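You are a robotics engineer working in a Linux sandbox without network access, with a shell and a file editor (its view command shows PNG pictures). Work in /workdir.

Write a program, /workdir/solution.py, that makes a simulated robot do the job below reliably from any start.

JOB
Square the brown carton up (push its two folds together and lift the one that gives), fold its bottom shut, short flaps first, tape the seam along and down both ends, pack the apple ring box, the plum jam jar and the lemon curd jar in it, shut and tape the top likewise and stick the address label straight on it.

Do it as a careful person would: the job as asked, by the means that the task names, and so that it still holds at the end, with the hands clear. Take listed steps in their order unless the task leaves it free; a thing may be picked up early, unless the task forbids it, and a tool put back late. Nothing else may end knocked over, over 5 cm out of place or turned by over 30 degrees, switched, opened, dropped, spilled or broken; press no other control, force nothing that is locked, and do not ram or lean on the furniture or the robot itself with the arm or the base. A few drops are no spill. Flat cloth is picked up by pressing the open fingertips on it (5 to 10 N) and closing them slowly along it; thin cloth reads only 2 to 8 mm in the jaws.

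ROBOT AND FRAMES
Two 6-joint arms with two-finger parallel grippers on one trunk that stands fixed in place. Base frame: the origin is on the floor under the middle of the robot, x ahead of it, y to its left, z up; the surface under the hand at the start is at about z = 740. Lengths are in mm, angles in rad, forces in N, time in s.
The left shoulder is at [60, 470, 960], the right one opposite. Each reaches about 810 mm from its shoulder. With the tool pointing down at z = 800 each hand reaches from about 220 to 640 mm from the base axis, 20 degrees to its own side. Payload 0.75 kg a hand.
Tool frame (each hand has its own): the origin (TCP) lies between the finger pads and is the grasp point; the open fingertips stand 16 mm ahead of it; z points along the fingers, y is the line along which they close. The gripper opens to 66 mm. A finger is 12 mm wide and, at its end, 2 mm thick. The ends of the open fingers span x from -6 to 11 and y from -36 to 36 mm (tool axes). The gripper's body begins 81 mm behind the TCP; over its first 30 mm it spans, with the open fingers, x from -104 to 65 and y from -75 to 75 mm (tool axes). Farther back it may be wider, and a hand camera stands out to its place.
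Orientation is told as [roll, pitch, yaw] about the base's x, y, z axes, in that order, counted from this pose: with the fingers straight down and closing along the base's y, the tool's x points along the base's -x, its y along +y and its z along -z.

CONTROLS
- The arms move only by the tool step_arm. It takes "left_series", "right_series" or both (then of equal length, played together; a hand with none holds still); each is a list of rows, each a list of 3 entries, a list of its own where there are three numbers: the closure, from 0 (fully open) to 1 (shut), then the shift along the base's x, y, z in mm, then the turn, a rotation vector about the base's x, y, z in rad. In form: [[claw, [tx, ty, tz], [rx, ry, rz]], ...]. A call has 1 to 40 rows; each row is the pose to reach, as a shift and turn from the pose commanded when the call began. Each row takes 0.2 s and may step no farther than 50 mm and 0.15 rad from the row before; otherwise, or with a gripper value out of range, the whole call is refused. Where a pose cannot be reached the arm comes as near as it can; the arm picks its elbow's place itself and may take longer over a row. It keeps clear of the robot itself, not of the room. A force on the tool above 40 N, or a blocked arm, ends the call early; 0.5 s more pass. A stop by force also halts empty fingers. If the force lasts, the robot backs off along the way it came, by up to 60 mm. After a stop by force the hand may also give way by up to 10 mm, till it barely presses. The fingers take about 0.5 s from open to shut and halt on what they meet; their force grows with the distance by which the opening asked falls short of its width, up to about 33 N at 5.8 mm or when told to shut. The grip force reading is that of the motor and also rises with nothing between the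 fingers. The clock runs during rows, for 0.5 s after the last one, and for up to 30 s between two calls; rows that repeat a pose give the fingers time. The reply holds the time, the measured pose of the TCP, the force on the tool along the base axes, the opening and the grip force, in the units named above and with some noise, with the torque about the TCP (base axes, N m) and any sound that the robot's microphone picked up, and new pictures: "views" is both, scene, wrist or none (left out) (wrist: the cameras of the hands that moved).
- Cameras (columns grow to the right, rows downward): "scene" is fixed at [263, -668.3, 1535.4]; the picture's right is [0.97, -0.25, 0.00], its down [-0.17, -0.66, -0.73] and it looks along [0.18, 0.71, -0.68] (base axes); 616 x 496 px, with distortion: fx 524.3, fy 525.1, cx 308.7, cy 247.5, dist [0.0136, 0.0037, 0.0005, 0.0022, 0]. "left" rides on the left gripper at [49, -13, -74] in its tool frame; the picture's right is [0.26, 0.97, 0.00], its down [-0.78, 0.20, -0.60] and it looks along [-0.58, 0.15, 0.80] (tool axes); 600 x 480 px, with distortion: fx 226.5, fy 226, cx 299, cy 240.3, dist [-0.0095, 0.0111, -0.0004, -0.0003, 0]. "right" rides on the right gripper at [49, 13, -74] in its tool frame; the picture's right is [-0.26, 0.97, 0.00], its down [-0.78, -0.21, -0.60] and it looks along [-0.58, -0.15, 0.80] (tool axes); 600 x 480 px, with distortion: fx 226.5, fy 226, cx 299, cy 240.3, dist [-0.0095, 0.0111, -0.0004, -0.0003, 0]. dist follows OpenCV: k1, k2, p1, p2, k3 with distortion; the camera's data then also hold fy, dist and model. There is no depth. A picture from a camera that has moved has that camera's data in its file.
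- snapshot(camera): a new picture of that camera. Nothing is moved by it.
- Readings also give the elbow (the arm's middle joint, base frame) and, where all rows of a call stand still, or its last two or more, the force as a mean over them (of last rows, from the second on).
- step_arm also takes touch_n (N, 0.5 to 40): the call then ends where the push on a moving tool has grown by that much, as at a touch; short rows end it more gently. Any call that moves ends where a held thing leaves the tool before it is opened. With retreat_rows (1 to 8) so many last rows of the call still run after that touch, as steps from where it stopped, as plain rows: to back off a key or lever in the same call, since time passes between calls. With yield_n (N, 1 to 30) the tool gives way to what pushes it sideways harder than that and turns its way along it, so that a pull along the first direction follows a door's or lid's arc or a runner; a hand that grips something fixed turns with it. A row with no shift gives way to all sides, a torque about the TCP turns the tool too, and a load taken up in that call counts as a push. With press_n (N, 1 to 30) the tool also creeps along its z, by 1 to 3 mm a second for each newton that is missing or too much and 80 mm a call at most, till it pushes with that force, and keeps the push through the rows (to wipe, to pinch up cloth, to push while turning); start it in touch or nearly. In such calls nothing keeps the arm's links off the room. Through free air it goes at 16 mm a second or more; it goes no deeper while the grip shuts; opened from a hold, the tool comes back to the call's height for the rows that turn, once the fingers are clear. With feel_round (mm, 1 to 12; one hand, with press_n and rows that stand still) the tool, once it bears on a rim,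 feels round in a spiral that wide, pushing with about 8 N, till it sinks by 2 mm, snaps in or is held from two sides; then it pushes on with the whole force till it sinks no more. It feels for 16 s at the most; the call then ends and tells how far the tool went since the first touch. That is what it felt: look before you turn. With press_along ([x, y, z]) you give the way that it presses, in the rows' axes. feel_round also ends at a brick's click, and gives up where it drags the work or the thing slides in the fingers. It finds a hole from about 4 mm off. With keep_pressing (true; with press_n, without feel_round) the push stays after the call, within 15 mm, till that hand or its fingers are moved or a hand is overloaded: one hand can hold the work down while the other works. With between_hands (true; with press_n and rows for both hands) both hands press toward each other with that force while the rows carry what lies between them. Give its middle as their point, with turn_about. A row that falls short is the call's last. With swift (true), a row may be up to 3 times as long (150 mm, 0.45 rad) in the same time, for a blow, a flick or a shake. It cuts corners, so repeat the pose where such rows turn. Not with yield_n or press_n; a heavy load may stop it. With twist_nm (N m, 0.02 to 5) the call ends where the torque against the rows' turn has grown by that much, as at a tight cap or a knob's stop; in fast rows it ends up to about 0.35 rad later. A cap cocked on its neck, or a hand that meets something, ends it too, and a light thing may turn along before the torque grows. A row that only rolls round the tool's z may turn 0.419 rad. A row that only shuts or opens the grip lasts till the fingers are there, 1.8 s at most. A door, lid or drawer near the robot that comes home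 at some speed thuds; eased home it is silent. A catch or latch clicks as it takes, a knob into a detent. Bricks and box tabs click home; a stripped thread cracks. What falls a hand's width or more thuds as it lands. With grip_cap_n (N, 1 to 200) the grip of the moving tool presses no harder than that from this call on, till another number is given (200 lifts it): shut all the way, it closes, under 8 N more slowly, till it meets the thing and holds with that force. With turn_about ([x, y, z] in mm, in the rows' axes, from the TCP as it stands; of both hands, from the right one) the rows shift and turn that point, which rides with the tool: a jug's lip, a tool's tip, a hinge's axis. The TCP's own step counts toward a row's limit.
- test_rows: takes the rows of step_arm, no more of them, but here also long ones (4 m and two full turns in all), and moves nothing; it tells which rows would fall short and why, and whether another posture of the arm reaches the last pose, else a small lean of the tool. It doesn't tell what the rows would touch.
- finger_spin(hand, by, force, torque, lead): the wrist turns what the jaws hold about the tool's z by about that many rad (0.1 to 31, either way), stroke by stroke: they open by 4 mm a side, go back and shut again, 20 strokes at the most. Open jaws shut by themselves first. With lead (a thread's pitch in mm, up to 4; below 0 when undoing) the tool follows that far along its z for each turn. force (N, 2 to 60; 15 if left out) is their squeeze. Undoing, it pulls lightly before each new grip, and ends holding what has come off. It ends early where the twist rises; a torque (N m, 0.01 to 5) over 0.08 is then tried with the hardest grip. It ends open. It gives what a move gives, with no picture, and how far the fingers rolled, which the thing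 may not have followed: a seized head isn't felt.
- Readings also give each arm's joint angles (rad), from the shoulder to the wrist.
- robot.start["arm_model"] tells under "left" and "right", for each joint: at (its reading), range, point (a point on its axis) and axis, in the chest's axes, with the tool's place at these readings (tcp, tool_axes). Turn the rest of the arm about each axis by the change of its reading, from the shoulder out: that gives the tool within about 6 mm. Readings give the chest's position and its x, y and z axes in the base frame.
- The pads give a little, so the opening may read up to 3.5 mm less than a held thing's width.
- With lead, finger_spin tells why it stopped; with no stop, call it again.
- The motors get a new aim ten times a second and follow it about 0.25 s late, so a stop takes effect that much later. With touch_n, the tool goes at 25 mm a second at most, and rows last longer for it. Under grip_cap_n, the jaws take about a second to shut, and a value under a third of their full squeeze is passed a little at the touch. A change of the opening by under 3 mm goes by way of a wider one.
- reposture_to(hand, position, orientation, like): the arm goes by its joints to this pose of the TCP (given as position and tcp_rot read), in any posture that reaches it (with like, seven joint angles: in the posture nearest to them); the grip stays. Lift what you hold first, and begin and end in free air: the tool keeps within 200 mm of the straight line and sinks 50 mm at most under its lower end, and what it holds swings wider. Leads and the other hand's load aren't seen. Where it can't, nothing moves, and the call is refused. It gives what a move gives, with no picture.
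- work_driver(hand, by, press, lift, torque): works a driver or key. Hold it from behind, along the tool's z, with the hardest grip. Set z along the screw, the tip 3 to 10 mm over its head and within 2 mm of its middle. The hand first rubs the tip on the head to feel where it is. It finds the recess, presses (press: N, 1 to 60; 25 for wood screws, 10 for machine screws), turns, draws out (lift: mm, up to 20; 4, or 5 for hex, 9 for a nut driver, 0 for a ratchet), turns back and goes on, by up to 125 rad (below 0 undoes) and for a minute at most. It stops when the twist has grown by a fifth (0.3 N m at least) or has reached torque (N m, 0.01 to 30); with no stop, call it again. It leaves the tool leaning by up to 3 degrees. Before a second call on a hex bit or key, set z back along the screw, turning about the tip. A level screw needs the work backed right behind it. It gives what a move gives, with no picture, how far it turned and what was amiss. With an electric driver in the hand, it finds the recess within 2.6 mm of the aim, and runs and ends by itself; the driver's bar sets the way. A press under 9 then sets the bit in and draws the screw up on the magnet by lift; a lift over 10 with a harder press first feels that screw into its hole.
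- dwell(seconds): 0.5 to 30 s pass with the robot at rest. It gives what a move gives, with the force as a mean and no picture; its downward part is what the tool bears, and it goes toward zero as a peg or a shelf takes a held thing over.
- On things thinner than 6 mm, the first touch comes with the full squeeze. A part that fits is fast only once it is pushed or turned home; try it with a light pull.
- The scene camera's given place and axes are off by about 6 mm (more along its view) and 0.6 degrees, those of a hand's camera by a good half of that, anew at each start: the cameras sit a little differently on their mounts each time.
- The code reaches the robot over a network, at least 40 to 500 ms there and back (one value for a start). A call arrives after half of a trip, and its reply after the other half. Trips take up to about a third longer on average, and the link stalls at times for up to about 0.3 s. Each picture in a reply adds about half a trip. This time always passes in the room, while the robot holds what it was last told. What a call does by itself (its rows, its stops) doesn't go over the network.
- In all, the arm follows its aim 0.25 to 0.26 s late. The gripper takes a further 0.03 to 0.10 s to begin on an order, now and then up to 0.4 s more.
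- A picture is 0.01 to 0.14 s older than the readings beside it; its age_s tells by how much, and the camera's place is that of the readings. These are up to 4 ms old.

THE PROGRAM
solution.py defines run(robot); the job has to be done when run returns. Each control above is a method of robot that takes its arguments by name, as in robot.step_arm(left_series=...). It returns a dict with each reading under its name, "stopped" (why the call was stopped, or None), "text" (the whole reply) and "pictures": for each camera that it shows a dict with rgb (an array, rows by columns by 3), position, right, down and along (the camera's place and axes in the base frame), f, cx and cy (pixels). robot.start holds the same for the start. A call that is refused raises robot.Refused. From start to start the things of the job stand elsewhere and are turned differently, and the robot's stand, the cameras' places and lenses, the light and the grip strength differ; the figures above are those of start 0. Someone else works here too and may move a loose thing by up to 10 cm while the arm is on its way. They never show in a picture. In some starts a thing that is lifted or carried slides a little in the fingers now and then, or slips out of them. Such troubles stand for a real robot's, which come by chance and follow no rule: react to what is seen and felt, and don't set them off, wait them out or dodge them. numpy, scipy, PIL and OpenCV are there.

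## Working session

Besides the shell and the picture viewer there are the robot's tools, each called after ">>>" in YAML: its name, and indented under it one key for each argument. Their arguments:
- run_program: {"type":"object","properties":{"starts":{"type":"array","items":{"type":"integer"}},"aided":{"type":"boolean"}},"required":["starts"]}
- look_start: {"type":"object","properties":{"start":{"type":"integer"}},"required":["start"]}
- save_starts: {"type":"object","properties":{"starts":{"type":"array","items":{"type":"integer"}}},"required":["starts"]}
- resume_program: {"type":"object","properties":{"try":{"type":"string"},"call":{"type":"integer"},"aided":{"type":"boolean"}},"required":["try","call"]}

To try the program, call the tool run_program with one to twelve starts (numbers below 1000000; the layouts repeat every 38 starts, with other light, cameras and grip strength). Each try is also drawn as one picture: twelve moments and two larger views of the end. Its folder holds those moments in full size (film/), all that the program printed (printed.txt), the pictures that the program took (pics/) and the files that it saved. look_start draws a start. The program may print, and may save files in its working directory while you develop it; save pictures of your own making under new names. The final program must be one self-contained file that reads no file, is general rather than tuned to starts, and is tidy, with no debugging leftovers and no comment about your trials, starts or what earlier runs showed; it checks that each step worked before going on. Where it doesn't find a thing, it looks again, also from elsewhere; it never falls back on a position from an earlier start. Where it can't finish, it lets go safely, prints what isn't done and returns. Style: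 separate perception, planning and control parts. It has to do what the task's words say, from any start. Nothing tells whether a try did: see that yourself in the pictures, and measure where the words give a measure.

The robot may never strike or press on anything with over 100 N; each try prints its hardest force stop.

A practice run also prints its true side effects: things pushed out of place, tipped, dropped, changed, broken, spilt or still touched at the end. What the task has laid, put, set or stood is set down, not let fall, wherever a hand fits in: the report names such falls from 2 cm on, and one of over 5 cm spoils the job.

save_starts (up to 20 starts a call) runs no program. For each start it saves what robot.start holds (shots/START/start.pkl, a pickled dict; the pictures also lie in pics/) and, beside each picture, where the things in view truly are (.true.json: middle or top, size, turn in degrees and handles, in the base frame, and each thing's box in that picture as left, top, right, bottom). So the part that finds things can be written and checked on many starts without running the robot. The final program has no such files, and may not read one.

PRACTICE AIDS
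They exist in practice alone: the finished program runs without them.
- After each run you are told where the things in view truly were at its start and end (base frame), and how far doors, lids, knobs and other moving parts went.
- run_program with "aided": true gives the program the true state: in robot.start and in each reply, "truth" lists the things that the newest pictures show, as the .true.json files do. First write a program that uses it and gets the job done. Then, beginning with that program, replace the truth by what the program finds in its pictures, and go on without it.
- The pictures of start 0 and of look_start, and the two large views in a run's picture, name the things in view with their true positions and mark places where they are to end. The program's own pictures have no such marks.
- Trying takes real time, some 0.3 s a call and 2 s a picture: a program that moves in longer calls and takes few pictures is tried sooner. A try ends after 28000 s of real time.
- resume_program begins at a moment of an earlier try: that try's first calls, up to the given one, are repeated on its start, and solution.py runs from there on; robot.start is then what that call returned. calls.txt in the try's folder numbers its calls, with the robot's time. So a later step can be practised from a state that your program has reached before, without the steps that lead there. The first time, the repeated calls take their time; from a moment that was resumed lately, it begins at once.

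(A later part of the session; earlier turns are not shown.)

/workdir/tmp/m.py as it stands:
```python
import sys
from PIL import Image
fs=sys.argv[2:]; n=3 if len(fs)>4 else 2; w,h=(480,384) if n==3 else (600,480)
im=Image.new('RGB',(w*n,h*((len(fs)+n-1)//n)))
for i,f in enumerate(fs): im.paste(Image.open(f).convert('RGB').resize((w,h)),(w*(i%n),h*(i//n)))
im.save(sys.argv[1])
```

```bash
cd /workdir && tmp/keep.sh 085; grep -n "does not fold" src/6_job.py; sed -n 440,830p src/6_job.py
```

```text
612:        require(norm(left.miss()) < 14, "the left flap does not fold")
        ahead, above, first, last_tilt = ((0, 42, -90, 65), (-5, 15, -80, 50), (-18, 50, -90, 42))[rolls]

        def hold(carton):
            return carton.middle + carton.e * ahead + Z * above

        def wall(carton):
            return 82 + (0 if rolls % 2 else 100 * abs(sin(carton.skew)))

        if rolls == 1:
            self.centre_carton(45)
        else:
            self.look_at_carton(self.left, self.right, free=(self.right, self.left))
        self.reach_for_walls(lambda c: clamping(hold(c) + Z * 30, c.yaw, first, wall(c) + 36, 65), True, 0.2)
        carton = self.scene.carton
        after = Carton(*self.scene.spot(rolls + 1), 0, rolls + 1, carton.bottom, carton.top)
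        start = hold(carton)
        end = after.middle + after.e * above - Z * ahead
        self.clamp([clamping(start, carton.yaw, first, wall(carton) + 18, 65)], carton.n, 0, step=15)
        self.trim_together(EVERY_WAY)
        self.clamp([clamping(start, carton.yaw, first, 82, 65)], carton.n, 0, step=8)
        self.clamp([clamping(start, carton.yaw, first, 82, 65)], carton.n, 7, least=4)
        require(150 < norm(self.left.tip - self.right.tip) < 190, "the carton is not between the hands")

        def rolled(share, height):
            return clamping(level(start + (end - start) * share, height), carton.yaw + (after.yaw - carton.yaw) * share,
                            first + 90 * share, 82, 65 + (last_tilt - 65) * share)

        top = 945 if rolls else 955
        self.clamp([rolled(i / 9, top + min(0, end[2] + 40 - top) * max(0, i - 5) / 4) for i in range(10)],
                   after.n, 7, step=12)
        for height in range(32, -33, -8):
            self.trim_together(FLAT * (height > 10))
            self.clamp([rolled(1, end[2] + height)], after.n, 7, step=6)
            borne = -(self.left.miss()[2] + self.right.miss()[2]) / 2
            if height == 32:
                unborne = borne
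            elif borne - unborne > 4:
                break
        self.clamp([rolled(1, end[2] + height + 5)], after.n, 0, least=3)
        self.scene.carton = after
        self.leave_walls()

    def leave_walls(self):
        e, n = self.scene.carton.e, self.scene.carton.n
        for out, shift, step in (28, ZERO, 8), (45, Z * 70 - e * 10, 25):
            self.body.go({LEFT: [moved(self.left.aim, shift + n * out)],
                          RIGHT: [moved(self.right.aim, shift - n * out)]}, step=step)

    def centre_carton(self, tolerance):
        """Find the standing carton and, if it is too far off, slide it to the work spot between both hands."""
        def hold(carton, up=0, half_gap=82):
            return clamping(carton.middle + Z * (up + (-25 if carton.rolls == 1 else 25)), carton.yaw, 0, half_gap, 50)

        goal = self.scene.spot(self.scene.carton.rolls)
        for attempt in range(4):
            self.look_at_carton(self.left, self.right, free=(self.right, self.left))
            off = goal - self.scene.carton[:3]
            if norm(off[:2]) < tolerance and abs(off[2]) < tolerance / 3:
                return
            self.reach_for_walls(lambda c: hold(c, 30, 125), False, 0)
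            start = carton = self.scene.carton
            self.clamp([hold(carton, 0, 100)], carton.n, 0, step=15)
            self.clamp([hold(carton)], carton.n, 6, step=5)
            for share in (0.3, 0.6, 0.9, 1, 1):
                carton = Carton(*(start[:3] + (goal - start[:3]) * share), *start[3:])
                self.clamp([hold(carton)], carton.n, 6, step=8)
                self.trim_together(EVERY_WAY * 0.7)
            self.clamp([hold(carton)], carton.n, 0, least=3)
            self.scene.carton = carton
            self.leave_walls()
        raise Trouble("the carton could not be moved to where the hands reach it")

    # ---- folding ------------------------------------------------------------

    def set_flaps(self, angles):
        self.scene.carton = self.scene.carton.with_flaps(angles)

    def fold_shut(self):
        """Fold the upper flaps in, short ones first; the left hand ends holding both long ones."""
        for half_gap in 78, 86, 94, None:
            self.centre_carton(22)
            if self.fold_near_flap():
                break
            require(half_gap, "the short flaps do not give")
            self.spread_long_flaps(half_gap)
        self.fold_far_flap()
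        self.fold_left_flap()
        self.fold_right_flap()
        self.hand_over()

    def spread_long_flaps(self, half_gap):
        """Bend the long flaps outward from inside, since they block the short ones if they lean in."""
        def inside(carton, up, out):
            return clamping(carton.rim - carton.e * 40 + Z * up, carton.yaw, 0, out, 40)

        self.rest(self.right)
        self.reach_for_walls(lambda c: inside(c, 125, 55), False, 1)
        carton = self.scene.carton
        for up, out, force in (92, 42, 0), (62, 42, 0), (60, half_gap, -4), (62, 60, 0), (125, 70, 0):
            self.clamp([inside(carton, up, out)], carton.n, force, step=8, learn=EVERY_WAY * (up > 90))
        self.rest(self.right)
        self.rest(self.left)

    def fold_near_flap(self):
        """Fold the near flap and press on it, while the right hand backs the carton up; False if it is blocked."""
        body, left, right = self.body, self.left, self.right
        for attempt in range(4):
            carton = self.scene.carton
            self.travel(left, moved(at_near_flap(carton, 0), Z * 5 - carton.e * 35), flipped=False, closure=1)
            self.travel(right, moved(at_far_flap(carton, 0, 55), Z * 50 + carton.e * 15), flipped=False, closure=0)
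            if self.look_at_carton(left, right) < 10:
                break
            self.rest(right)
            self.centre_carton(22)
        carton = self.scene.carton
        e = carton.e
        clear = {LEFT: [moved(at_near_flap(carton, 0), -e * 10)], RIGHT: [moved(at_far_flap(carton, 0, 55), e * 12)]}
        body.go(clear, step=8, learn=EVERY_WAY)
        for near, far, force in (0, 0, 0), (14, 12, 4), (30, 24, 4), (46, 32, 3.5), (60, 34, 2.5), (74, 32, 1.5):
            body.go({LEFT: [at_near_flap(carton, near)], RIGHT: [at_far_flap(carton, far, 55)]},
                    {LEFT: e * force - Z * 6 * sin(near), RIGHT: -e * force}, step=8, learn=EVERY_WAY * (near < 65))
            if near < 40 and (left.miss() - right.miss()) @ e > 14:
                left.trim = right.trim = ZERO
                body.go(clear, {LEFT: ZERO, RIGHT: ZERO}, step=8)
                body.go({LEFT: [moved(left.aim, Z * 5 - e * 25)], RIGHT: [moved(right.aim, Z * 55)]}, step=15)
                return False
        left.trim = left.trim * FLAT
        body.go({LEFT: [at_near_flap(carton, 95)], RIGHT: [at_far_flap(carton, 24, 55)]},
                {LEFT: -Z * 20, RIGHT: ZERO}, step=4)
        self.set_flaps({NEAR_FLAP: 103, FAR_FLAP: None})
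        require(left.tip[2] < carton.rim[2] + 5, "the near flap is not down")
        right.shift(e * 18 + Z * 20, step=10)
        return True

    def fold_far_flap(self):
        """Fold the far flap with one right finger; the other one comes to rest on the near flap."""
        left, right = self.left, self.right
        self.look_at_carton(left, right, held=True)
        carton = self.scene.carton
        e = carton.e
        right.trim = ZERO
        for clear in 22, 10:
            right.go(moved(at_far_flap(carton, 14), e * clear), step=8, learn=EVERY_WAY)
        for angle in 16, 30, 44, 58, 72, 84:
            right.go(at_far_flap(carton, angle), push=-3 * (e * cos(angle) + Z * sin(angle)),
                     step=8, learn=EVERY_WAY, most=12)
        right.trim = right.trim * FLAT
        right.go(at_far_flap(carton, 100), push=-Z * 18, step=4, least=3)
        self.set_flaps({FAR_FLAP: 103})
        require(right.tip[2] < carton.rim[2] + 5, "the far flap is not down")
        left.go(moved(left.aim, Z * 35 - e * 30), push=ZERO, step=8)
        left.shift(Z * 40 - e * 70)

    def fold_left_flap(self):
        """Push the left flap over with one finger, which then stays on it, and draw the right hand out."""
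        body, left, right = self.body, self.left, self.right

        def over(angle, radius):
            return at_left_flap(self.scene.carton, angle, radius)

        n = self.scene.carton.n
        self.travel(left, moved(over(0, 73), n * 30 + Z * 9), flipped=False, closure=0, margin=15)
        self.look_at_carton(left, right, held=True)
        left.go(moved(over(0, 73), n * 10), step=10, learn=EVERY_WAY)
        for angle, radius, bearing in (2, 73, 18), (16, 73, 18), (32, 72, 18), (46, 52, 14), (62, 42, 14):
            if angle == 46:
                self.set_flaps({LEFT_FLAP: None})
                self.look_at_carton(left, right, held=True)
            body.go({LEFT: [over(angle, radius)], RIGHT: [right.aim]},
                    {LEFT: -n * 4 * cos(angle) - Z * (1.5 + 4 * sin(angle)),
                     RIGHT: n * 2.5 * cos(angle) - Z * bearing}, step=8)
            left.trim = np.clip(left.trim + 0.6 * left.miss(), -15, 15)
        require(norm(left.miss()) < 14, "the left flap does not fold")
        body.go({LEFT: [over(*stage) for stage in ((68, 39), (74, 38), (80, 37), (86, 36))],
                 RIGHT: [moved(right.aim, Z * up - n * back) for up, back in ((20, 15), (45, 19), (72, 22), (100, 25))]},
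                {LEFT: -Z * 8, RIGHT: ZERO}, step=7)
        left.trim = left.trim * FLAT
        left.go(over(90, 36), push=-Z * 20, least=3)
        self.set_flaps({NEAR_FLAP: None, FAR_FLAP: None, LEFT_FLAP: 93})
        require(left.tip[2] < self.scene.carton.rim[2] + 45, "the left flap is not down")

    def fold_right_flap(self):
        right = self.right

        def over(angle, inward):
            c = self.scene.carton
            return tip(behind_flap(c.rim - c.n * (106 - inward), c.n, 66, angle), lean(c.n, 35))

        n = self.scene.carton.n
        self.travel(right, moved(over(0, 0), -n * 31 + Z * 4), flipped=False, closure=0.4)
        self.look_at_carton(self.left, right, held=True)
        for stage in (0, 0), (15, 3), (30, 5), (45, 5), (60, 5):
            right.go(over(*stage), push=n * 3 - Z * 2, step=8, learn=EVERY_WAY, most=15)
        for angle in 75, 88:
            right.go(over(angle, 5), push=-Z * 6, step=8, learn=EVERY_WAY, most=15)
        require(right.tip[2] < self.scene.carton.rim[2] + 15, "the right flap is not down")
        self.set_flaps(dict(enumerate(SHUT)))

    def hand_over(self):
        """Put the left fingertips on both long flaps, near the robot, and free the right hand."""
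        left, right = self.left, self.right
        self.look_at_carton(left, right, held=True)
        carton = self.scene.carton
        n, R = carton.n, lean(heading(carton.yaw - 35), 50)
        point = carton.rim - carton.e * 32 - n * 2 + Z * 8
        left.trim = ZERO
        left.go(moved(left.aim, Z * 75 + n * 25), push=ZERO, step=12)
        above = tip(point + n * 45 + Z * 85, R)
        left.go(steeper_between(left.aim, above), above)
        for aside, up in (28, 56), (12, 28), (0, 5):
            left.go(tip(point + n * aside + Z * up, R), push=-Z * 3, step=8, learn=EVERY_WAY)
        left.trim = left.trim * FLAT
        left.go(tip(point - Z * 4, R), push=-Z * 22, least=3)
        right.go(moved(right.aim, Z * 80 - n * 40), push=ZERO, step=12)
        require(left.tip[2] < carton.rim[2] + 16, "the long flaps are not down")

    # ---- taping -------------------------------------------------------------

    def tape(self):
        """Tape the upper seam, with a fresh grip on the gun for each try, and put the gun back."""
        arm, taped = self.right, False
        self.gun_home = None
        for attempt in range(6):
            try:
                if self.take_gun() and not taped:
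                    taped = self.run_tape()
                self.put_gun_back()
                if taped:
                    break
            except Slipped:
                self.in_hand = None
                arm.grip(0.3)
                arm.shift(Z * 50)
                self.look_again(GUN, arm)
        require(taped, "the tape does not run unbroken from end to end")
        self.rest(self.left)
        self.rest(self.right)
        self.look_at_carton(self.left, self.right)

    def reach_for_gun(self):
        """Bring the open hand just over the gun's handle; tells the pose that grips it."""
        def grip(near=None):
            return at_gun(arm.chain, self.scene.places[GUN], inverse(GUN_GRIP), near)

        arm = self.right
        for attempt in range(6):
            if trace(arm.chain, [moved(grip(), Z * 70), grip()], False) is None:
                self.fetch_gun()
                continue
            self.travel(arm, moved(grip(), Z * 70), flipped=False, closure=0.3, margin=20)
            if self.look_again(GUN, arm) < 12 and trace(arm.chain, [arm.aim, grip(arm.goal)], False) is not None:
                arm.go(moved(grip(arm.goal), Z * 35), step=12, learn=EVERY_WAY)
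                if not self.shows_elsewhere(GUN, self.pictures(arm), 50):
                    return grip(arm.goal)
                arm.shift(Z * 35)
        raise Trouble("the tape gun does not stay in its place")

    def fetch_gun(self):
        """Bring the gun back from where the grip for taping does not reach it."""
        arm, scene = self.right, self.scene
        home = scene.region(GUN)[0] if self.gun_home is None else self.gun_home
        plan = plan_fetching(self.space(arm, closure=0.3).among(scene.solids(GUN)[2:]), scene.places[GUN], home)
        require(plan, "the tape gun is out of reach")
        start, end = plan
        self.travel(arm, moved(start, Z * 70), flipped=False, closure=0.2, margin=20)
        if self.shows_elsewhere(GUN, self.pictures(arm)):
            return
        with suppress(Stopped):
            arm.go(start, step=8)
        arm.grip(1)
        self.hold_gun(compose(inverse(end), lying_gun(home)))
        arm.go(moved(start, Z * 30), moved(end, Z * 30), step=10)
        scene.places[GUN] = home
        self.lay_gun_down(end)

    def take_gun(self):
        """Pick the gun up; False if it sits badly in the hand."""
        arm, pose = self.right, self.reach_for_gun()
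        with suppress(Stopped):
            arm.go(pose, step=8)
            arm.settle(1)
        arm.grip(1)
        self.hold_gun(inverse(GUN_GRIP))
        arm.shift(Z * 25, step=6)
        if self.gun_home is None:
            self.gun_home = self.scene.places[GUN]
        seated = self.gun_is_seated()
        arm.shift(Z * 45, step=15)
        return seated

    def hold_gun(self, in_hand):
        balls = np.array([(34, 10, 0, 58), (*ROLLER, 30), (100, -35, 0, 30), (-130, -16, 0, 22), (-90, -16, 0, 22)])
        balls[:, :3] = in_hand.p + balls[:, :3] @ in_hand.R.T
        self.in_hand = in_hand
        self.right.carry(0.3, in_hand.p + in_hand.R @ vec(30, -5, 0), balls, in_hand.p + in_hand.R @ ROLLER)

    def look_at_gun(self):
        """Measure how the gun sits in the hand; False if it is not to be seen there."""
        in_hand = find_gun_in_hand(self.body.snapshot(RIGHT), self.in_hand)
        if in_hand is not None:
            self.hold_gun(in_hand)
        return in_hand is not None

    def gun_is_seated(self):
        if not (15 < self.right.gap < 30 and self.look_at_gun()):
            return False
        p, R = inverse(self.in_hand)
        return norm(p - GUN_GRIP.p) < 12 and np.degrees(norm(spin_of(R @ GUN_GRIP.R.T))) < 13

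    def put_gun_back(self):
        arm = self.right
        self.look_at_gun()
        if self.gun_home is not None:
            self.scene.places[GUN] = self.gun_home
        self.travel(arm, moved(at_gun(arm.chain, self.scene.places[GUN], self.in_hand), Z * 70), GUN, flipped=False)
        self.look_at_gun()
        pose = at_gun(arm.chain, self.scene.places[GUN], self.in_hand, arm.goal)
        arm.go(moved(pose, Z * 20), step=15, learn=EVERY_WAY)
        self.lay_gun_down(pose)

    def lay_gun_down(self, pose):
        arm = self.right
        arm.lower(pose)
        arm.grip(0.3)
        self.in_hand = None
        arm.shift(Z * 70, step=15)
        place = self.scene.places[GUN]
        self.look_again(GUN, arm)
        if gone(GUN, place, self.scene.places[GUN]) > 30:
            raise Slipped("the tape gun is not back in its place")

    def roller_at(self, along, up, slant):
        """Pose that has the roller's axis that far along the seam and above it."""
        carton = self.scene.carton
        R = gun_axes(carton, slant)
        return compose(Pose(carton.rim + carton.e * along + Z * (2 + up) - R @ ROLLER, R), inverse(self.in_hand))

    def roll_to(self, along, up, slant, facing=None, force=0, drag=0, **options):
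        """Move the roller, pressing on a face whose normal is that far from the upright."""
        arm, carton = self.right, self.scene.carton
        normal = ZERO if facing is None else carton.e * sin(facing) + Z * cos(facing)
        load = normal * force - np.cross(normal, carton.n) * drag
        across = gun_axes(carton, slant) @ unit(vec(36, 180, 0))
        give = 0.55 * load + 2.9 * across * (across @ load)
        arm.go(moved(self.roller_at(along, up, slant), -give), push=-load, **{"step": 5, **options})
        miss = arm.miss()
        miss = miss - normal * (normal @ miss) if facing in (None, 0, 90, -90) else carton.n * (carton.n @ miss)
        arm.trim = np.clip(arm.trim + 0.7 * miss, -15, 15)

    def roll_along(self, start, end, facing, force, stride=9.5):
        """Roll from one place (along, up, slant) to another; tells what was heard of the tape: rips and snaps."""
        heard = len(self.body.sounds)
        for place in np.linspace(start, end, 2 + int(norm(np.subtract(end, start)[:2]) / stride))[1:]:
            self.roll_to(*place, facing, force, 2)
        return [sound for sound in self.body.sounds[heard:] if sound in ("rip", "snap")]

    def hold_left_flap(self, across, force):
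        """Set the shut left fingertips down anew, that far from the seam.

        Far from the seam they must press lightly, or a flap on which the carton stands folds under.
        """
        left, carton = self.left, self.scene.carton
        pose = tip(carton.rim + carton.n * across - carton.e * 5 + Z * 2, lean(heading(carton.yaw - 75), 50))
        shut = left.closure == 1
        left.go(moved(left.aim, Z * (18 if shut else 30)), push=ZERO, least=2)
        left.trim = ZERO
        way = [moved(pose, Z * 18)] if shut else [steeper_between(left.aim, moved(pose, Z * 35)), moved(pose, Z * 35)]
        left.go(*way, closure=1, step=15, learn=FLAT)
        left.go(pose, push=-Z * force, step=8)

    def run_tape(self):
        """Lay tape up the far wall, along the seam and down the near wall; True if it went on in one piece."""
        arm, sounds, roll_to, roll_along = self.right, self.body.sounds, self.roll_to, self.roll_along
        self.travel(arm, self.roller_at(145, 30, 0), GUN, flipped=False, margin=20)
        if not self.gun_is_seated():
            return False
        self.look_at_carton(self.left, arm, held=True)
        arm.go(self.roller_at(135, -50, 0), step=10, learn=EVERY_WAY)
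        roll_to(126, -50, 0)
        roll_to(120.5, -50, 0, 90, 6, least=4, hold=3)
        far_wall = roll_along((120.5, -50, 0), (120.5, -4, 0), 90, 6)
        sounds.clear()
        roll_to(121, 8, 0, 90, 1, 2, least=3)
        roll_to(118, 24, -2, least=3)
        self.look_at_gun()
        roll_to(98, 22, -4, least=3)
        roll_to(98, 12, -4, 0, 10, least=3)
        if "rip" not in roll_along((98, 12, -4), (56, 12, -6), 0, 10):
            roll_to(90, 60, -4)
            return False
        self.hold_left_flap(60, 8)
```

```bash
cd /workdir && for s in 194 197 188; do echo == $s; ls runs/085_start$s/pics | grep png | tail -30 | tr '\n' ' '; echo; tail -5 runs/085_start$s/calls.txt | cut -c1-300; done
```

```text
== 194
467_left.png 468_right.png 471_scene.png 472_right.png 475_scene.png 476_right.png 481_scene.png 482_left.png 483_right.png 491_scene.png 492_left.png 493_right.png 497_scene.png 498_left.png 499_right.png 510_scene.png 511_left.png 512_right.png 517_scene.png 518_left.png 519_right.png 529_scene.png 530_left.png 531_right.png 544_scene.png 545_left.png 546_right.png 551_scene.png 552_left.png 553_right.png 
525 996.0 s step_arm
526 998.1 s step_arm
527 1006.8 s step_arm
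528 1008.5 s step_arm
529 1015.2 s step_arm
== 197
152_scene.png 153_left.png 154_right.png 157_scene.png 158_left.png 159_right.png 164_scene.png 165_left.png 166_right.png 192_scene.png 193_left.png 194_right.png 202_scene.png 203_left.png 204_right.png 219_scene.png 220_left.png 221_right.png 228_scene.png 229_left.png 230_right.png 240_scene.png 241_left.png 242_right.png 255_scene.png 256_left.png 257_right.png 262_scene.png 263_left.png 264_right.png 
242 482.2 s step_arm
243 484.2 s step_arm
244 493.2 s step_arm
245 494.4 s step_arm
246 500.0 s step_arm
== 188
193_left.png 194_right.png 201_scene.png 202_left.png 203_right.png 219_scene.png 220_left.png 221_right.png 228_scene.png 229_left.png 230_right.png 240_scene.png 241_left.png 242_right.png 255_scene.png 256_left.png 257_right.png 262_scene.png 263_left.png 264_right.png 270_scene.png 271_left.png 272_right.png 280_scene.png 281_left.png 282_right.png 291_scene.png 292_right.png 303_right.png 307_right.png 
280 619.2 s dwell
281 629.6 s step_arm
282 631.5 s step_arm
283 632.6 s step_arm
284 638.4 s step_arm
```

View /workdir/runs/085_start197/film.png

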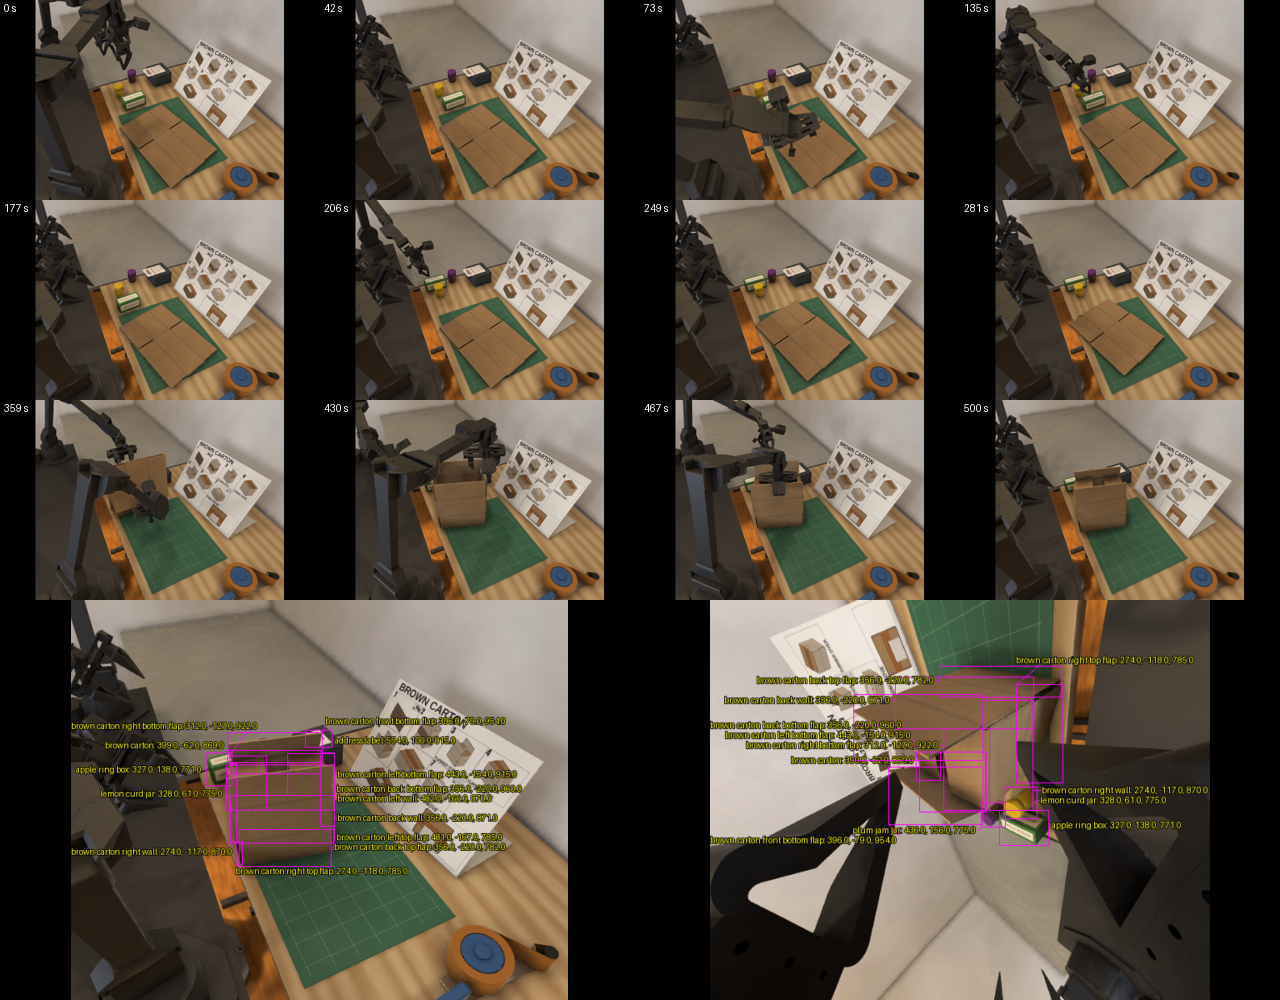

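```bash
cd /workdir && python3 tmp/m.py tmp/a.png runs/085_start197/pics/26[234]_*.png runs/085_start194/pics/55[123]_*.png; python3 tmp/m.py tmp/b.png runs/085_start188/pics/{280_scene,291_scene,292_right,303_right,307_right}.png $(ls runs/085_start188/film/*.png | tail -3 | head -1); sed -n 228,246p runs/085_start197/calls.txt; echo; sed -n 255,285p runs/085_start188/calls.txt; sed -n 830,870p src/6_job.py; cat dev/x9.py; ls dev
```

```text
228 460.8 s step_arm
229 467.1 s step_arm
230 467.2 s snapshot
231 467.3 s snapshot
232 467.5 s snapshot
233 469.9 s step_arm
234 471.1 s step_arm
235 472.3 s step_arm
236 473.7 s step_arm
237 473.9 s snapshot
238 474.0 s snapshot
239 474.2 s snapshot
240 478.9 s step_arm
241 480.4 s step_arm
242 482.2 s step_arm
243 484.2 s step_arm
244 493.2 s step_arm
245 494.4 s step_arm
246 500.0 s step_arm

255 565.2 s step_arm
256 567.1 s step_arm
257 568.8 s step_arm
258 570.5 s step_arm
259 572.0 s step_arm
260 574.5 s step_arm
261 578.1 s step_arm
262 578.3 s snapshot
263 578.6 s snapshot
264 582.9 s step_arm
265 584.8 s step_arm
266 588.7 s step_arm
267 590.4 s step_arm
268 591.5 s step_arm
269 592.7 s step_arm
270 594.4 s dwell
271 595.7 s step_arm
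272 597.8 s step_arm
273 600.0 s step_arm
274 600.2 s snapshot
275 607.6 s step_arm
276 608.7 s step_arm
277 608.9 s snapshot
278 615.7 s step_arm
279 617.5 s step_arm
280 619.2 s dwell
281 629.6 s step_arm
282 631.5 s step_arm
283 632.6 s step_arm
284 638.4 s step_arm
        self.hold_left_flap(60, 8)
        roll_along((56, 12, -6), (-94, 12, -18), 0, 10, 17)
        self.hold_left_flap(30, 18)
        roll_to(-108, 13, -25, 0, 5, 2, least=3)
        roll_to(-130, 10, -42, least=3)
        roll_to(-132, -10, -58, least=3)
        self.look_at_gun()
        roll_to(-120.5, -10, -58, -90, 6, 2, least=4)
        whole = "snap" not in sounds
        near_wall = roll_along((-120.5, -10, -58), (-120.5, -56, -59), -90, 6)
        sounds.clear()
        for stage in (-120.5, -56, -50), (-120.5, -56, -44), (-121.5, -56, -38):
            if "snap" not in sounds:
                roll_to(*stage, -90, 6)
        roll_to(-145, -56, -46)
        arm.go(self.roller_at(-150, 50, -46), step=10)
        if not (whole and far_wall[-1:] == near_wall[:1] == ["rip"]
                and seam_is_taped(self.pictures(), self.scene.carton)):
            return False
        self.left.go(moved(self.left.aim, vec(0, 60, 70)), push=ZERO)
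        return True

    # ---- labelling ----------------------------------------------------------

    def take_label(self):
        """Pinch the label's free end and pull it off its feeder; tells from how far aside the hand came."""
        left, places = self.left, self.scene.places
        for attempt in range(4):
            self.rest(self.right)
            self.search(LABEL, list(self.tour(left, level(places[LABEL], 815), 1)) + self.pictures())
            plan = plan_label(self.space(left, LABEL, closure=0.6), places[LABEL])
            require(plan, "the label is out of reach")
            above, near, grip, *pulls = label_way(places[LABEL], *plan)
            self.travel(left, above, flipped=True, closure=0.6, margin=15)
            if not self.shows_elsewhere(LABEL, self.pictures(self.right)):
                break
        else:
            raise Trouble("the label does not stay in its place")
        left.go(near, step=8)
        left.settle()
        left.go(grip, step=6)
STOP=2; TRACE=('squeeze','transfer')
def _p(job,r):
    a=r.T.get('apple ring box',{}).get('centre',[0,0])
    steps=job.steps()
    def after():
        job.square_up(); job.look_at_carton(job.left,job.right)
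    steps[2]=('square the carton',after)
    if abs(a[0]-656)<2:
        def apples():
            job.look_round(); job.scene.places.pop(FLAT_CARTON)
            plan=first_move(job.scene,job.spaces(),[(plan_relay,APPLES)]); log('plan',plan)
            try: job.move(plan)
            finally: job.pictures(job.left); log(r.T['apple ring box'])
        steps[1:3]=[('apples',apples),('none',lambda:0)]
        _s=Body.send
        def send(s,rows):
            try: _s(s,rows)
            finally:
                if 'transfer' in [f.name for f in traceback.extract_stack()]:
                    r.snapshot(camera='left'); t=r.T['apple ring box']; log('   box',t['centre'],t['yaw'],t['tilt'],'q',np.degrees(job.left.q),'room',job.left.chain.room(job.left.goal))
        Body.send=send
    if abs(a[0]-487)<2 and abs(a[1]-88)<2:
        def gun():
            sc,arm=job.scene,job.right; home=sc.places[GUN]; sc.places.pop(FLAT_CARTON)
            for far in vec(640,-470,78),vec(540,-500,-120):
                job.gun_home=far
                for i in range(3):
                    if norm(sc.places[GUN]-far)>40: job.fetch_gun()
                job.gun_home=home; _pf=plan_fetching
                def pf(space,place,h):
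                    ok=space.allows; space.allows=lambda poses,m:abs(poses[0].R[2,1])>(.2 if far[0]>600 else -1) and poses[0].R[:,2]@np.cross(Z,heading(place[2]))<.01 and ok(poses,m); return _pf(space,place,h)
                globals()['plan_fetching']=pf
                for i in range(3):
                    if norm(sc.places[GUN]-home)>40: job.fetch_gun()
                globals()['plan_fetching']=_pf
        steps[1:3]=[('gun',gun),('none',lambda:0)]
    Job.steps=lambda s:steps
PATCH=[_p]
__pycache__
base0.py
build.sh
cal.py
cal2.py
cal3.py
cal4.py
cal_start0.pkl
e1.py
e10.py
e11.py
e2.py
e3.py
e4.py
e5.py
e6.py
e7.py
e8.py
e9.py
fake.py
gun.py
gv.py
hook.py
je.py
job.py
kin.py
lib.py
mk.sh
plan.py
sim.py
sim2.py
sq_ok.py
sv.py
vis.py
x1.py
x2.py
x3.py
x4.py
x5.py
x6.py
x9.py
```

View /workdir/tmp/a.png

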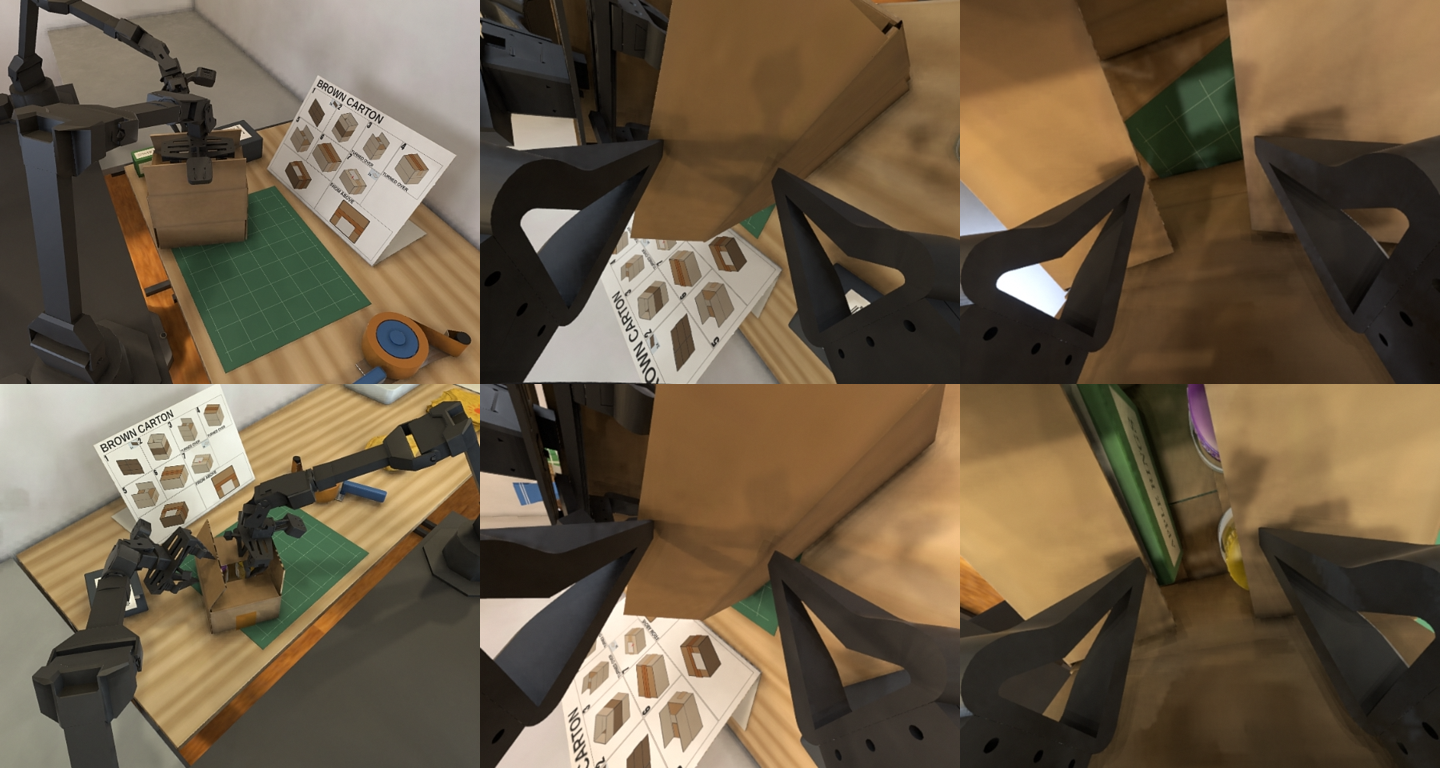

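View /workdir/tmp/b.png

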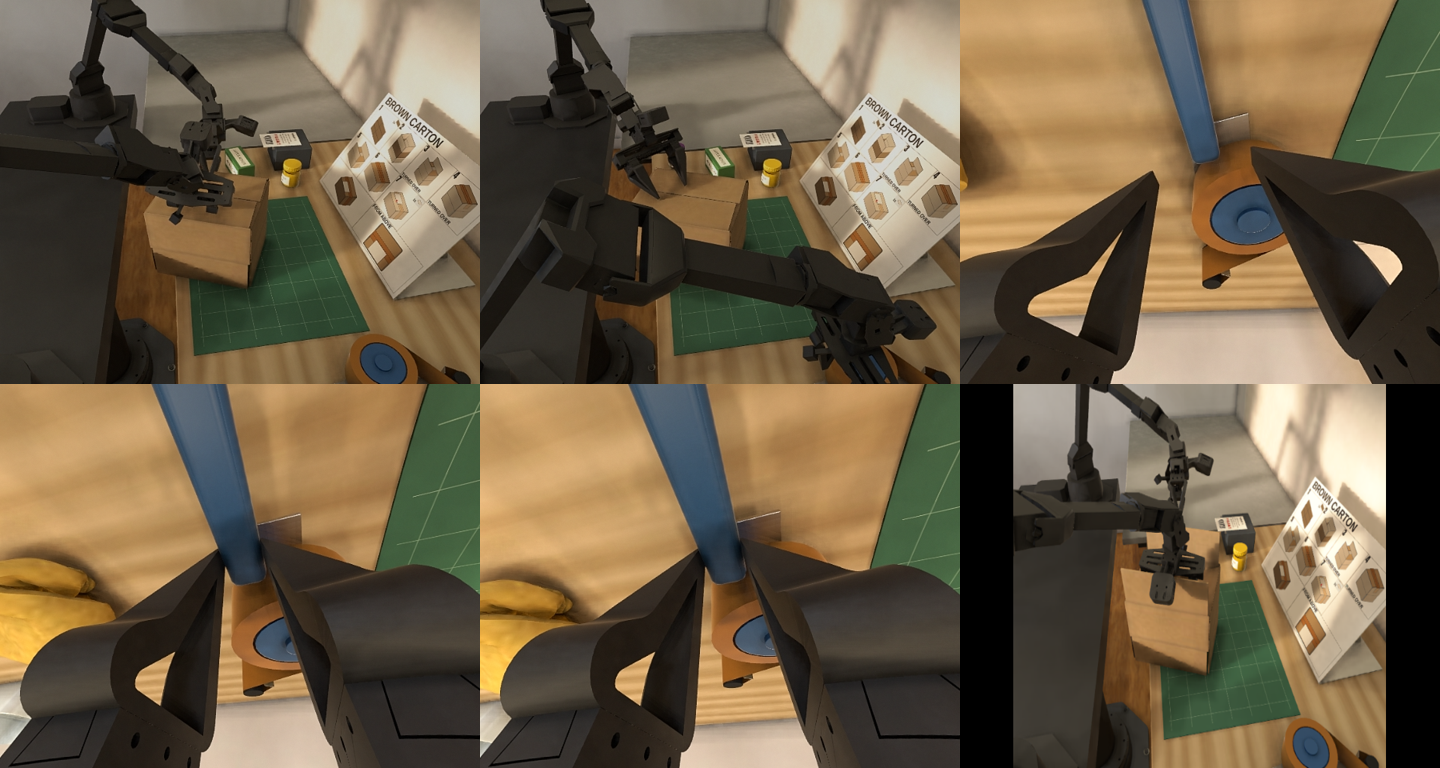

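```bash
cd /workdir && cat src/5_*.py; grep -n "def at_left_flap" -B22 -A22 src/4_plan.py
```

```text
# =============================================================================
# Control
# =============================================================================

FRICTION = np.radians(vec(0.08, 0.66, 0.40, 0.18, 0.20, 0.15))   # by which each joint trails
SOFTNESS = np.radians(vec(0.95, 0.17, 0.12, 0.70, 0.60, 2.00))   # rad for a N m at each joint
OPENING = 66.0

Row = namedtuple("Row", "command closure goal way push")


class Arm:
    """One arm: where it is, where it was sent, and what it carries and presses with."""

    def __init__(self, body, hand, reply):
        self.body, self.hand = body, hand
        self.nominal = self.chain = Chain(hand)
        self.mount = np.zeros(6)
        self.let_go()
        self.read(reply)
        self.closure = float(np.clip(1 - self.gap / OPENING, 0, 1))
        self.start_over()

    def read(self, reply):
        def reading(name):
            return np.array(reply[f"{self.hand}_{name}"], float)

        self.read_pose = Pose(reading("position"),
                              Rotation.from_euler("xyz", reading("tcp_rot")).as_matrix() @ DOWN)
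        coarse = np.delete(reading("joint angles"), 2)
        fine = self.nominal.nearest(self.read_pose, coarse)
        self.q = fine if fine is not None and np.abs(fine - coarse).max() < 0.05 else coarse
        self.force, self.gap = reading("wrist_force"), float(reading("finger_gap"))

    def start_over(self):
        """Take the present posture as the one that was asked for."""
        self.goal, self.way, self.push, self.trim = self.q, np.zeros(6), ZERO, ZERO
        self.aim, self.command = self.pose, self.command_for(self.q, self.way, ZERO)
        self.astray = True

    def calibrate(self, errors):
        self.chain, self.mount = Chain(self.hand, errors[:6], errors[6:9]), errors[9:]
        self.aim = self.chain.pose(self.goal)

    def carry(self, mass, centre, balls=(), point=FINGERTIP[2] * Z):
        """Note a load (kg), its covering balls and the point that presses; tool frame."""
        self.load, self.held, self.point = (mass, centre), np.reshape(balls, (-1, 4)), point

    def let_go(self):
        self.carry(0.0, ZERO)

    @property
    def pose(self):
        return self.chain.pose(self.q)

    @property
    def flipped(self):
        return bool(self.goal[4] < 0)

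    @property
    def tip(self):
        p, R = self.pose
        return p + R[:, 2] * FINGERTIP[2]

    def miss(self):
        """From where the pressing point is to where it should be."""
        pose = self.pose
        return self.aim.p - pose.p + (self.aim.R - pose.R) @ self.point

    def shape(self, closure=None):
        gap = self.gap if closure is None else OPENING * (1 - closure)
        return np.vstack([gripper_balls(self.hand, gap), self.held])

    def balls(self):
        middles, radii = self.chain.balls(self.q, self.shape())
        return middles[0], radii

    def command_for(self, q, way, push):
        """Pose to command so that the soft joints come to rest at q while pressing with push."""
        elbow, wrist, p, R = self.nominal.links(q + np.vstack([np.zeros(6), np.eye(6) * 1e-5]))
        moment = (0.97 * elbow + 0.46 * wrist + 0.115 * (wrist + R[..., 2] * 45)
                  + 0.6 * (wrist + R @ vec(-12, 0, 105)) + self.load[0] * (p + R @ self.load[1])
                  - 0.165 * elbow)
        work = 9.81 * moment[:, 2] + (p + R @ self.point) @ push
        torque = (work[1:] - work[0]) / 1e-5 / 1000
        return self.nominal.pose(q + FRICTION * way + SOFTNESS * torque)

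    def go(self, *poses, push=None, closure=None, **options):
        """Move along straight lines; see Body.go."""
        return self.body.go({self.hand: list(poses)}, {self.hand: push}, {self.hand: closure}, **options)

    def shift(self, *shifts, **options):
        return self.go(*[moved(self.aim, d) for d in shifts], **options)

    def grip(self, closure, hold=4, **options):
        return self.go(self.aim, closure=closure, hold=hold, **options)

    def lower(self, pose):
        """Let a load down onto what is under a pose, in small steps until it is borne."""
        self.go(moved(pose, Z * 10), step=5)
        height, force = self.miss()[2], self.force[2]
        try:
            for rest in range(7, -9, -3):
                self.go(moved(pose, Z * rest))
                if height - self.miss()[2] > 3 or self.force[2] - force > 8:
                    break
        except Stopped:
            if self.pose.p[2] > pose.p[2] + 15:
                raise
        self.let_go()

    def settle(self, tolerance=0.7, rounds=2):
        """Trim away what the model of the joints has missed."""
        for _ in range(rounds):
            if np.abs(self.miss()).max() > tolerance:
                self.trim = np.clip(self.trim + self.miss(), -20, 20)
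                self.go(self.aim)


class Body:
    """Both arms and the link to the robot."""

    def __init__(self, robot):
        self.robot, self.reply = robot, robot.start
        self.arms = {hand: Arm(self, hand, robot.start) for hand in HANDS}
        self.scene_errors = np.zeros(6)
        self.sounds = []

    def take(self, reply):
        self.reply = reply
        for arm in self.arms.values():
            arm.read(reply)

    def calibrate(self, errors):
        self.scene_errors = errors["scene"]
        for hand, arm in self.arms.items():
            arm.calibrate(errors[hand])

    def other(self, arm):
        return self.arms[LEFT if arm.hand == RIGHT else RIGHT]

    def view_of(self, name, picture):
        blockers = np.vstack([np.column_stack(arm.balls()) for arm in self.arms.values()])
        blockers[:, 3] += 10 * (blockers[:, 3] >= 30)    # the links' corners stand out
        view = View(name, picture, blockers, self.arms.get(name))
        if name in self.arms:
            chain = self.arms[name].chain
            return view.corrected(np.r_[chain.offsets, chain.shoulder - Chain(name).shoulder,
                                        self.arms[name].mount])
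        return view.corrected(self.scene_errors)

    def snapshot(self, name):
        self.take({**self.reply, **self.robot.snapshot(camera=name)})
        return self.view_of(name, self.reply["pictures"][name])

    def go(self, poses, pushes=None, closures=None, step=30, least=1, hold=1, learn=None, most=25):
        """Move hands along straight lines through their poses, in step with each other.

        The pushes are reached at the end and then stay.  With learn, a mask over
        the base's axes, what is missed at the end is added to the later moves.
        """
        goals = {hand: [] for hand in poses}
        for targets in itertools.zip_longest(*poses.values()):
            legs = {}
            for hand, target in zip(poses, targets):
                arm = self.arms[hand]
                start = arm.chain.pose(goals[hand][-1] if goals[hand] else arm.goal)
                legs[hand] = start, start if target is None else moved(target, arm.trim)
            far = max(max(norm(b.p - a.p) / step, norm(spin_of(b.R @ a.R.T)) / min(0.1, step / 80))
                      for a, b in legs.values())
            count = max(int(np.ceil(far - 1e-6)), least, 1)
            for (hand, (a, b)), i in itertools.product(legs.items(), range(count)):
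                arm, pose = self.arms[hand], between(a, b, (i + 1) / count)
                q = arm.chain.solve(pose, arm.flipped)
                if arm.chain.room(q) < 0 or np.abs(q - (goals[hand] or [arm.goal])[-1]).max() > 1:
                    raise Unreachable(f"the {hand} hand cannot get to {pose.p.round()}")
                goals[hand].append(q)
        self.play(goals, pushes or {}, closures or {}, hold)
        for hand in poses:
            arm = self.arms[hand]
            arm.aim = poses[hand][-1]
            if learn is not None:
                arm.trim = np.clip(arm.trim + 0.8 * learn * arm.miss(), -most, most)

    def play(self, goals, pushes, closures, hold):
        """Send each hand through its list of postures."""
        rows = {}
        for hand, postures in goals.items():
            arm = self.arms[hand]
            push = arm.push if pushes.get(hand) is None else pushes[hand]
            closure = arm.closure if closures.get(hand) is None else closures[hand]
            rows[hand] = [Row(arm.command, arm.closure, arm.goal, arm.way, arm.push)]
            for i, q in enumerate(postures + postures[-1:] * hold):
                share, last = min(1, (i + 1) / len(postures)), rows[hand][-1]
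                way = np.clip(last.way + (q - last.goal) / np.radians(0.12), -1, 1)
                force = arm.push + (push - arm.push) * share
                rows[hand].append(Row(arm.command_for(q, way, force),
                                      arm.closure + (closure - arm.closure) * share, q, way, force))
        steps, i = list(zip(*rows.values())), 1
        while i < len(steps):
            pairs = list(zip(steps[i - 1], steps[i]))
            if any(norm(b.command.p - a.command.p) > 48
                   or norm(spin_of(b.command.R @ a.command.R.T)) > 0.145 for a, b in pairs):
                steps.insert(i, [b._replace(command=between(a.command, b.command, 0.5)) for a, b in pairs])
            else:
                i += 1
        for i in range(1, len(steps), 40):
            self.send(dict(zip(rows, zip(*steps[i:i + 40]))))

    def send(self, rows):
        series = {}
        for hand, part in rows.items():
            p, R = self.arms[hand].command
            series[hand + "_series"] = [[float(np.clip(row.closure, 0, 1)), (row.command.p - p).tolist(),
                                         spin_of(row.command.R @ R.T).tolist()] for row in part]
        idle = {arm: arm.read_pose for arm in self.arms.values() if arm.hand not in rows}
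        self.take(self.robot.step_arm(**series))
        for heard in re.findall(r"heard: (.*)", self.reply["text"]):
            self.sounds += re.findall(r"\w+", heard)
        stopped = self.reply["stopped"]
        short = [hand for hand in rows if f"{hand} hand out of reach" in self.reply["text"]]
        if stopped:
            self.take(self.robot.dwell(seconds=1))
        for hand, part in rows.items():
            arm = self.arms[hand]
            arm.command, arm.closure, arm.goal, arm.way, arm.push = part[-1]
            if stopped or hand in short:
                arm.start_over()
        for arm in idle if stopped else ():    # a stop lets the other hand go slack too
            arm.command = idle[arm]
            if arm.push.any():
                self.play({arm.hand: [arm.goal]}, {}, {}, 2)
        for arm in self.arms.values():
            if len(arm.held) and arm.gap < 10:
                arm.let_go()
                raise Slipped(f"the {arm.hand} hand has lost what it held")
        if stopped or short:
            raise Stopped(stopped or f"the {short[0]} hand fell short")

    def space(self, arm, boxes, closure=None):
        return Space(arm.chain, arm.shape(closure), boxes, self.other(arm).balls())

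    def travel(self, arm, pose, boxes, flipped=None, closure=None, margin=25):
        """Go to a pose by a free route, with the wrist bent as it is unless told otherwise."""
        for bent in (arm.flipped, not arm.flipped) if flipped is None else (flipped,):
            end = arm.chain.solve(pose, bent)
            if arm.chain.room(end) > 0:
                break
        else:
            raise Unreachable(f"the {arm.hand} hand cannot get to {pose.p.round()}")
        for attempt in range(3):
            try:
                self.follow(arm, self.space(arm, boxes, closure).route(arm.goal, end, margin, attempt), closure)
                break
            except Stopped:
                if attempt == 2:
                    raise
        if arm.astray:
            arm.command, arm.astray = arm.command_for(arm.q, arm.way, ZERO), False
            self.swing(arm, [end], closure)
        arm.aim, arm.trim = pose, ZERO

    def follow(self, arm, route, closure):
        pending, last = [], arm.goal
        for q in route:
            if q[4] * last[4] < 0:
                middle, reach = last[4] / (last[4] - q[4]), 0.25 / abs(last[4] - q[4])
                self.swing(arm, pending + [last + (q - last) * max(0, middle - reach)], closure)
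                self.bend_over(arm, last + (q - last) * min(1, middle + reach))
                pending = []
            pending.append(q)
            last = q
        self.swing(arm, pending, closure)
        if np.abs(arm.q - last).max() > 0.2:
            arm.start_over()
            raise Stopped(f"the {arm.hand} arm did not follow its route")

    def swing(self, arm, postures, closure=None):
        """Move the joints evenly from one posture to the next."""
        goals = [arm.goal]
        for q in postures:
            line = np.linspace(goals[-1], q, 40)
            _, _, p, _ = arm.chain.links(line)
            far = np.linalg.norm(np.diff(p, axis=0), axis=1).max() * 39
            count = max(far / 36, np.abs(q - goals[-1]).max() / 0.12, norm((q - goals[-1])[3:]) / 0.14)
            goals += list(np.linspace(goals[-1], q, int(count) + 2)[1:])
        self.play({arm.hand: goals[1:]}, {arm.hand: ZERO}, {arm.hand: closure}, 1)

    def bend_over(self, arm, q):
        """Pass the straight wrist, which rows of poses cannot be trusted to do."""
        command = arm.command_for(q, np.zeros(6), ZERO)
        try:
            self.take(self.robot.reposture_to(
                hand=arm.hand, position=command.p.tolist(), like=np.insert(q, 2, 0).tolist(),
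                orientation=Rotation.from_matrix(command.R @ DOWN).as_euler("xyz").tolist()))
            arm.command, arm.goal, arm.way, arm.astray = command, q, np.zeros(6), False
        except self.robot.Refused:
            self.swing(arm, [q])
        if np.abs(arm.q - q).max() > 0.3:
            arm.start_over()
            raise Stopped(f"the {arm.hand} wrist did not bend over")
213-    p, R = between(a, b, 0.5)
214-    return Pose(p, turn(unit(np.cross(Z, R[:, 2])), 18) @ R)
215-
216-
217-def behind_flap(crease, inward, radius, angle):
218-    """Point just outside a flap that is folded inward by an angle."""
219-    return crease + radius * (Z * cos(angle) + inward * sin(angle)) - 4 * (inward * cos(angle) - Z * sin(angle))
220-
221-
222-def at_near_flap(carton, angle):
223-    """Pose of the shut left hand behind the near short flap."""
224-    crease = carton.rim - carton.e * carton.LONG - carton.n * 20 - Z * 4
225-    return tip(behind_flap(crease, carton.e, 55, angle), lean(heading(carton.yaw - 15), 56) @ turn(Z, -30))
226-
227-
228-def at_far_flap(carton, angle, radius=71):
229-    """Pose of the open right hand with its farther finger behind the far short flap."""
230-    R = turn(carton.e, np.interp(angle, (20, 60), (20, 10))) @ lean(-carton.n, 0)
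231-    point = behind_flap(carton.rim + carton.e * carton.LONG - carton.n * 20 - Z * 4, -carton.e, radius, angle)
232-    return tip(point - carton.e * 33 - R[:, 0] * FINGERTIP[0], R)
233-
234-
235:def at_left_flap(carton, angle, radius):
236-    """Pose of the open left hand with its upper finger behind the left long flap."""
237-    R = lean(heading(carton.yaw - 72), 48) @ turn(Z, -90)
238-    point = behind_flap(carton.rim + carton.n * 82 - carton.e * 16, -carton.n, radius, angle)
239-    return tip(point - R[:, 1] * np.sign(R[2, 1]) * 34 - R[:, 0] * FINGERTIP[0], R)
240-
241-
242-Hold = namedtuple("Hold", "tilt along cant")    # the hand's lean, its place along the box, its lean sideways
243-PACKING_HOLD = Hold(24, 22, 0)
244-HOLDS = [Hold(tilt, along, cant) for cant in (0, 12, -12, 22, -22)
245-         for tilt, along in ((24, 0), (24, -34), (34, -34), (44, -34))]
246-
247-
248-def grasp(name, place, toward, hold):
249-    """Pose that grips one of the goods by its top, leaning toward a heading."""
250-    R = turn(heading(toward), hold.cant) @ lean(heading(toward), hold.tilt)
251-    top = level(place, KINDS[name].top) + heading(toward) * hold.along * (name == APPLES)
252-    across = heading(toward + 90)
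253-    return Pose(top - Z * 8 - R[:, 0] * FINGERTIP[0] - across * (across @ R[:, 2]) * FINGERTIP[2], R)
254-
255-
256-def grasp_headings(scene, space, name, place, hold, margin=3):
257-    """Headings with which a hand can take a thing up or set it down, the most reachable first."""
```

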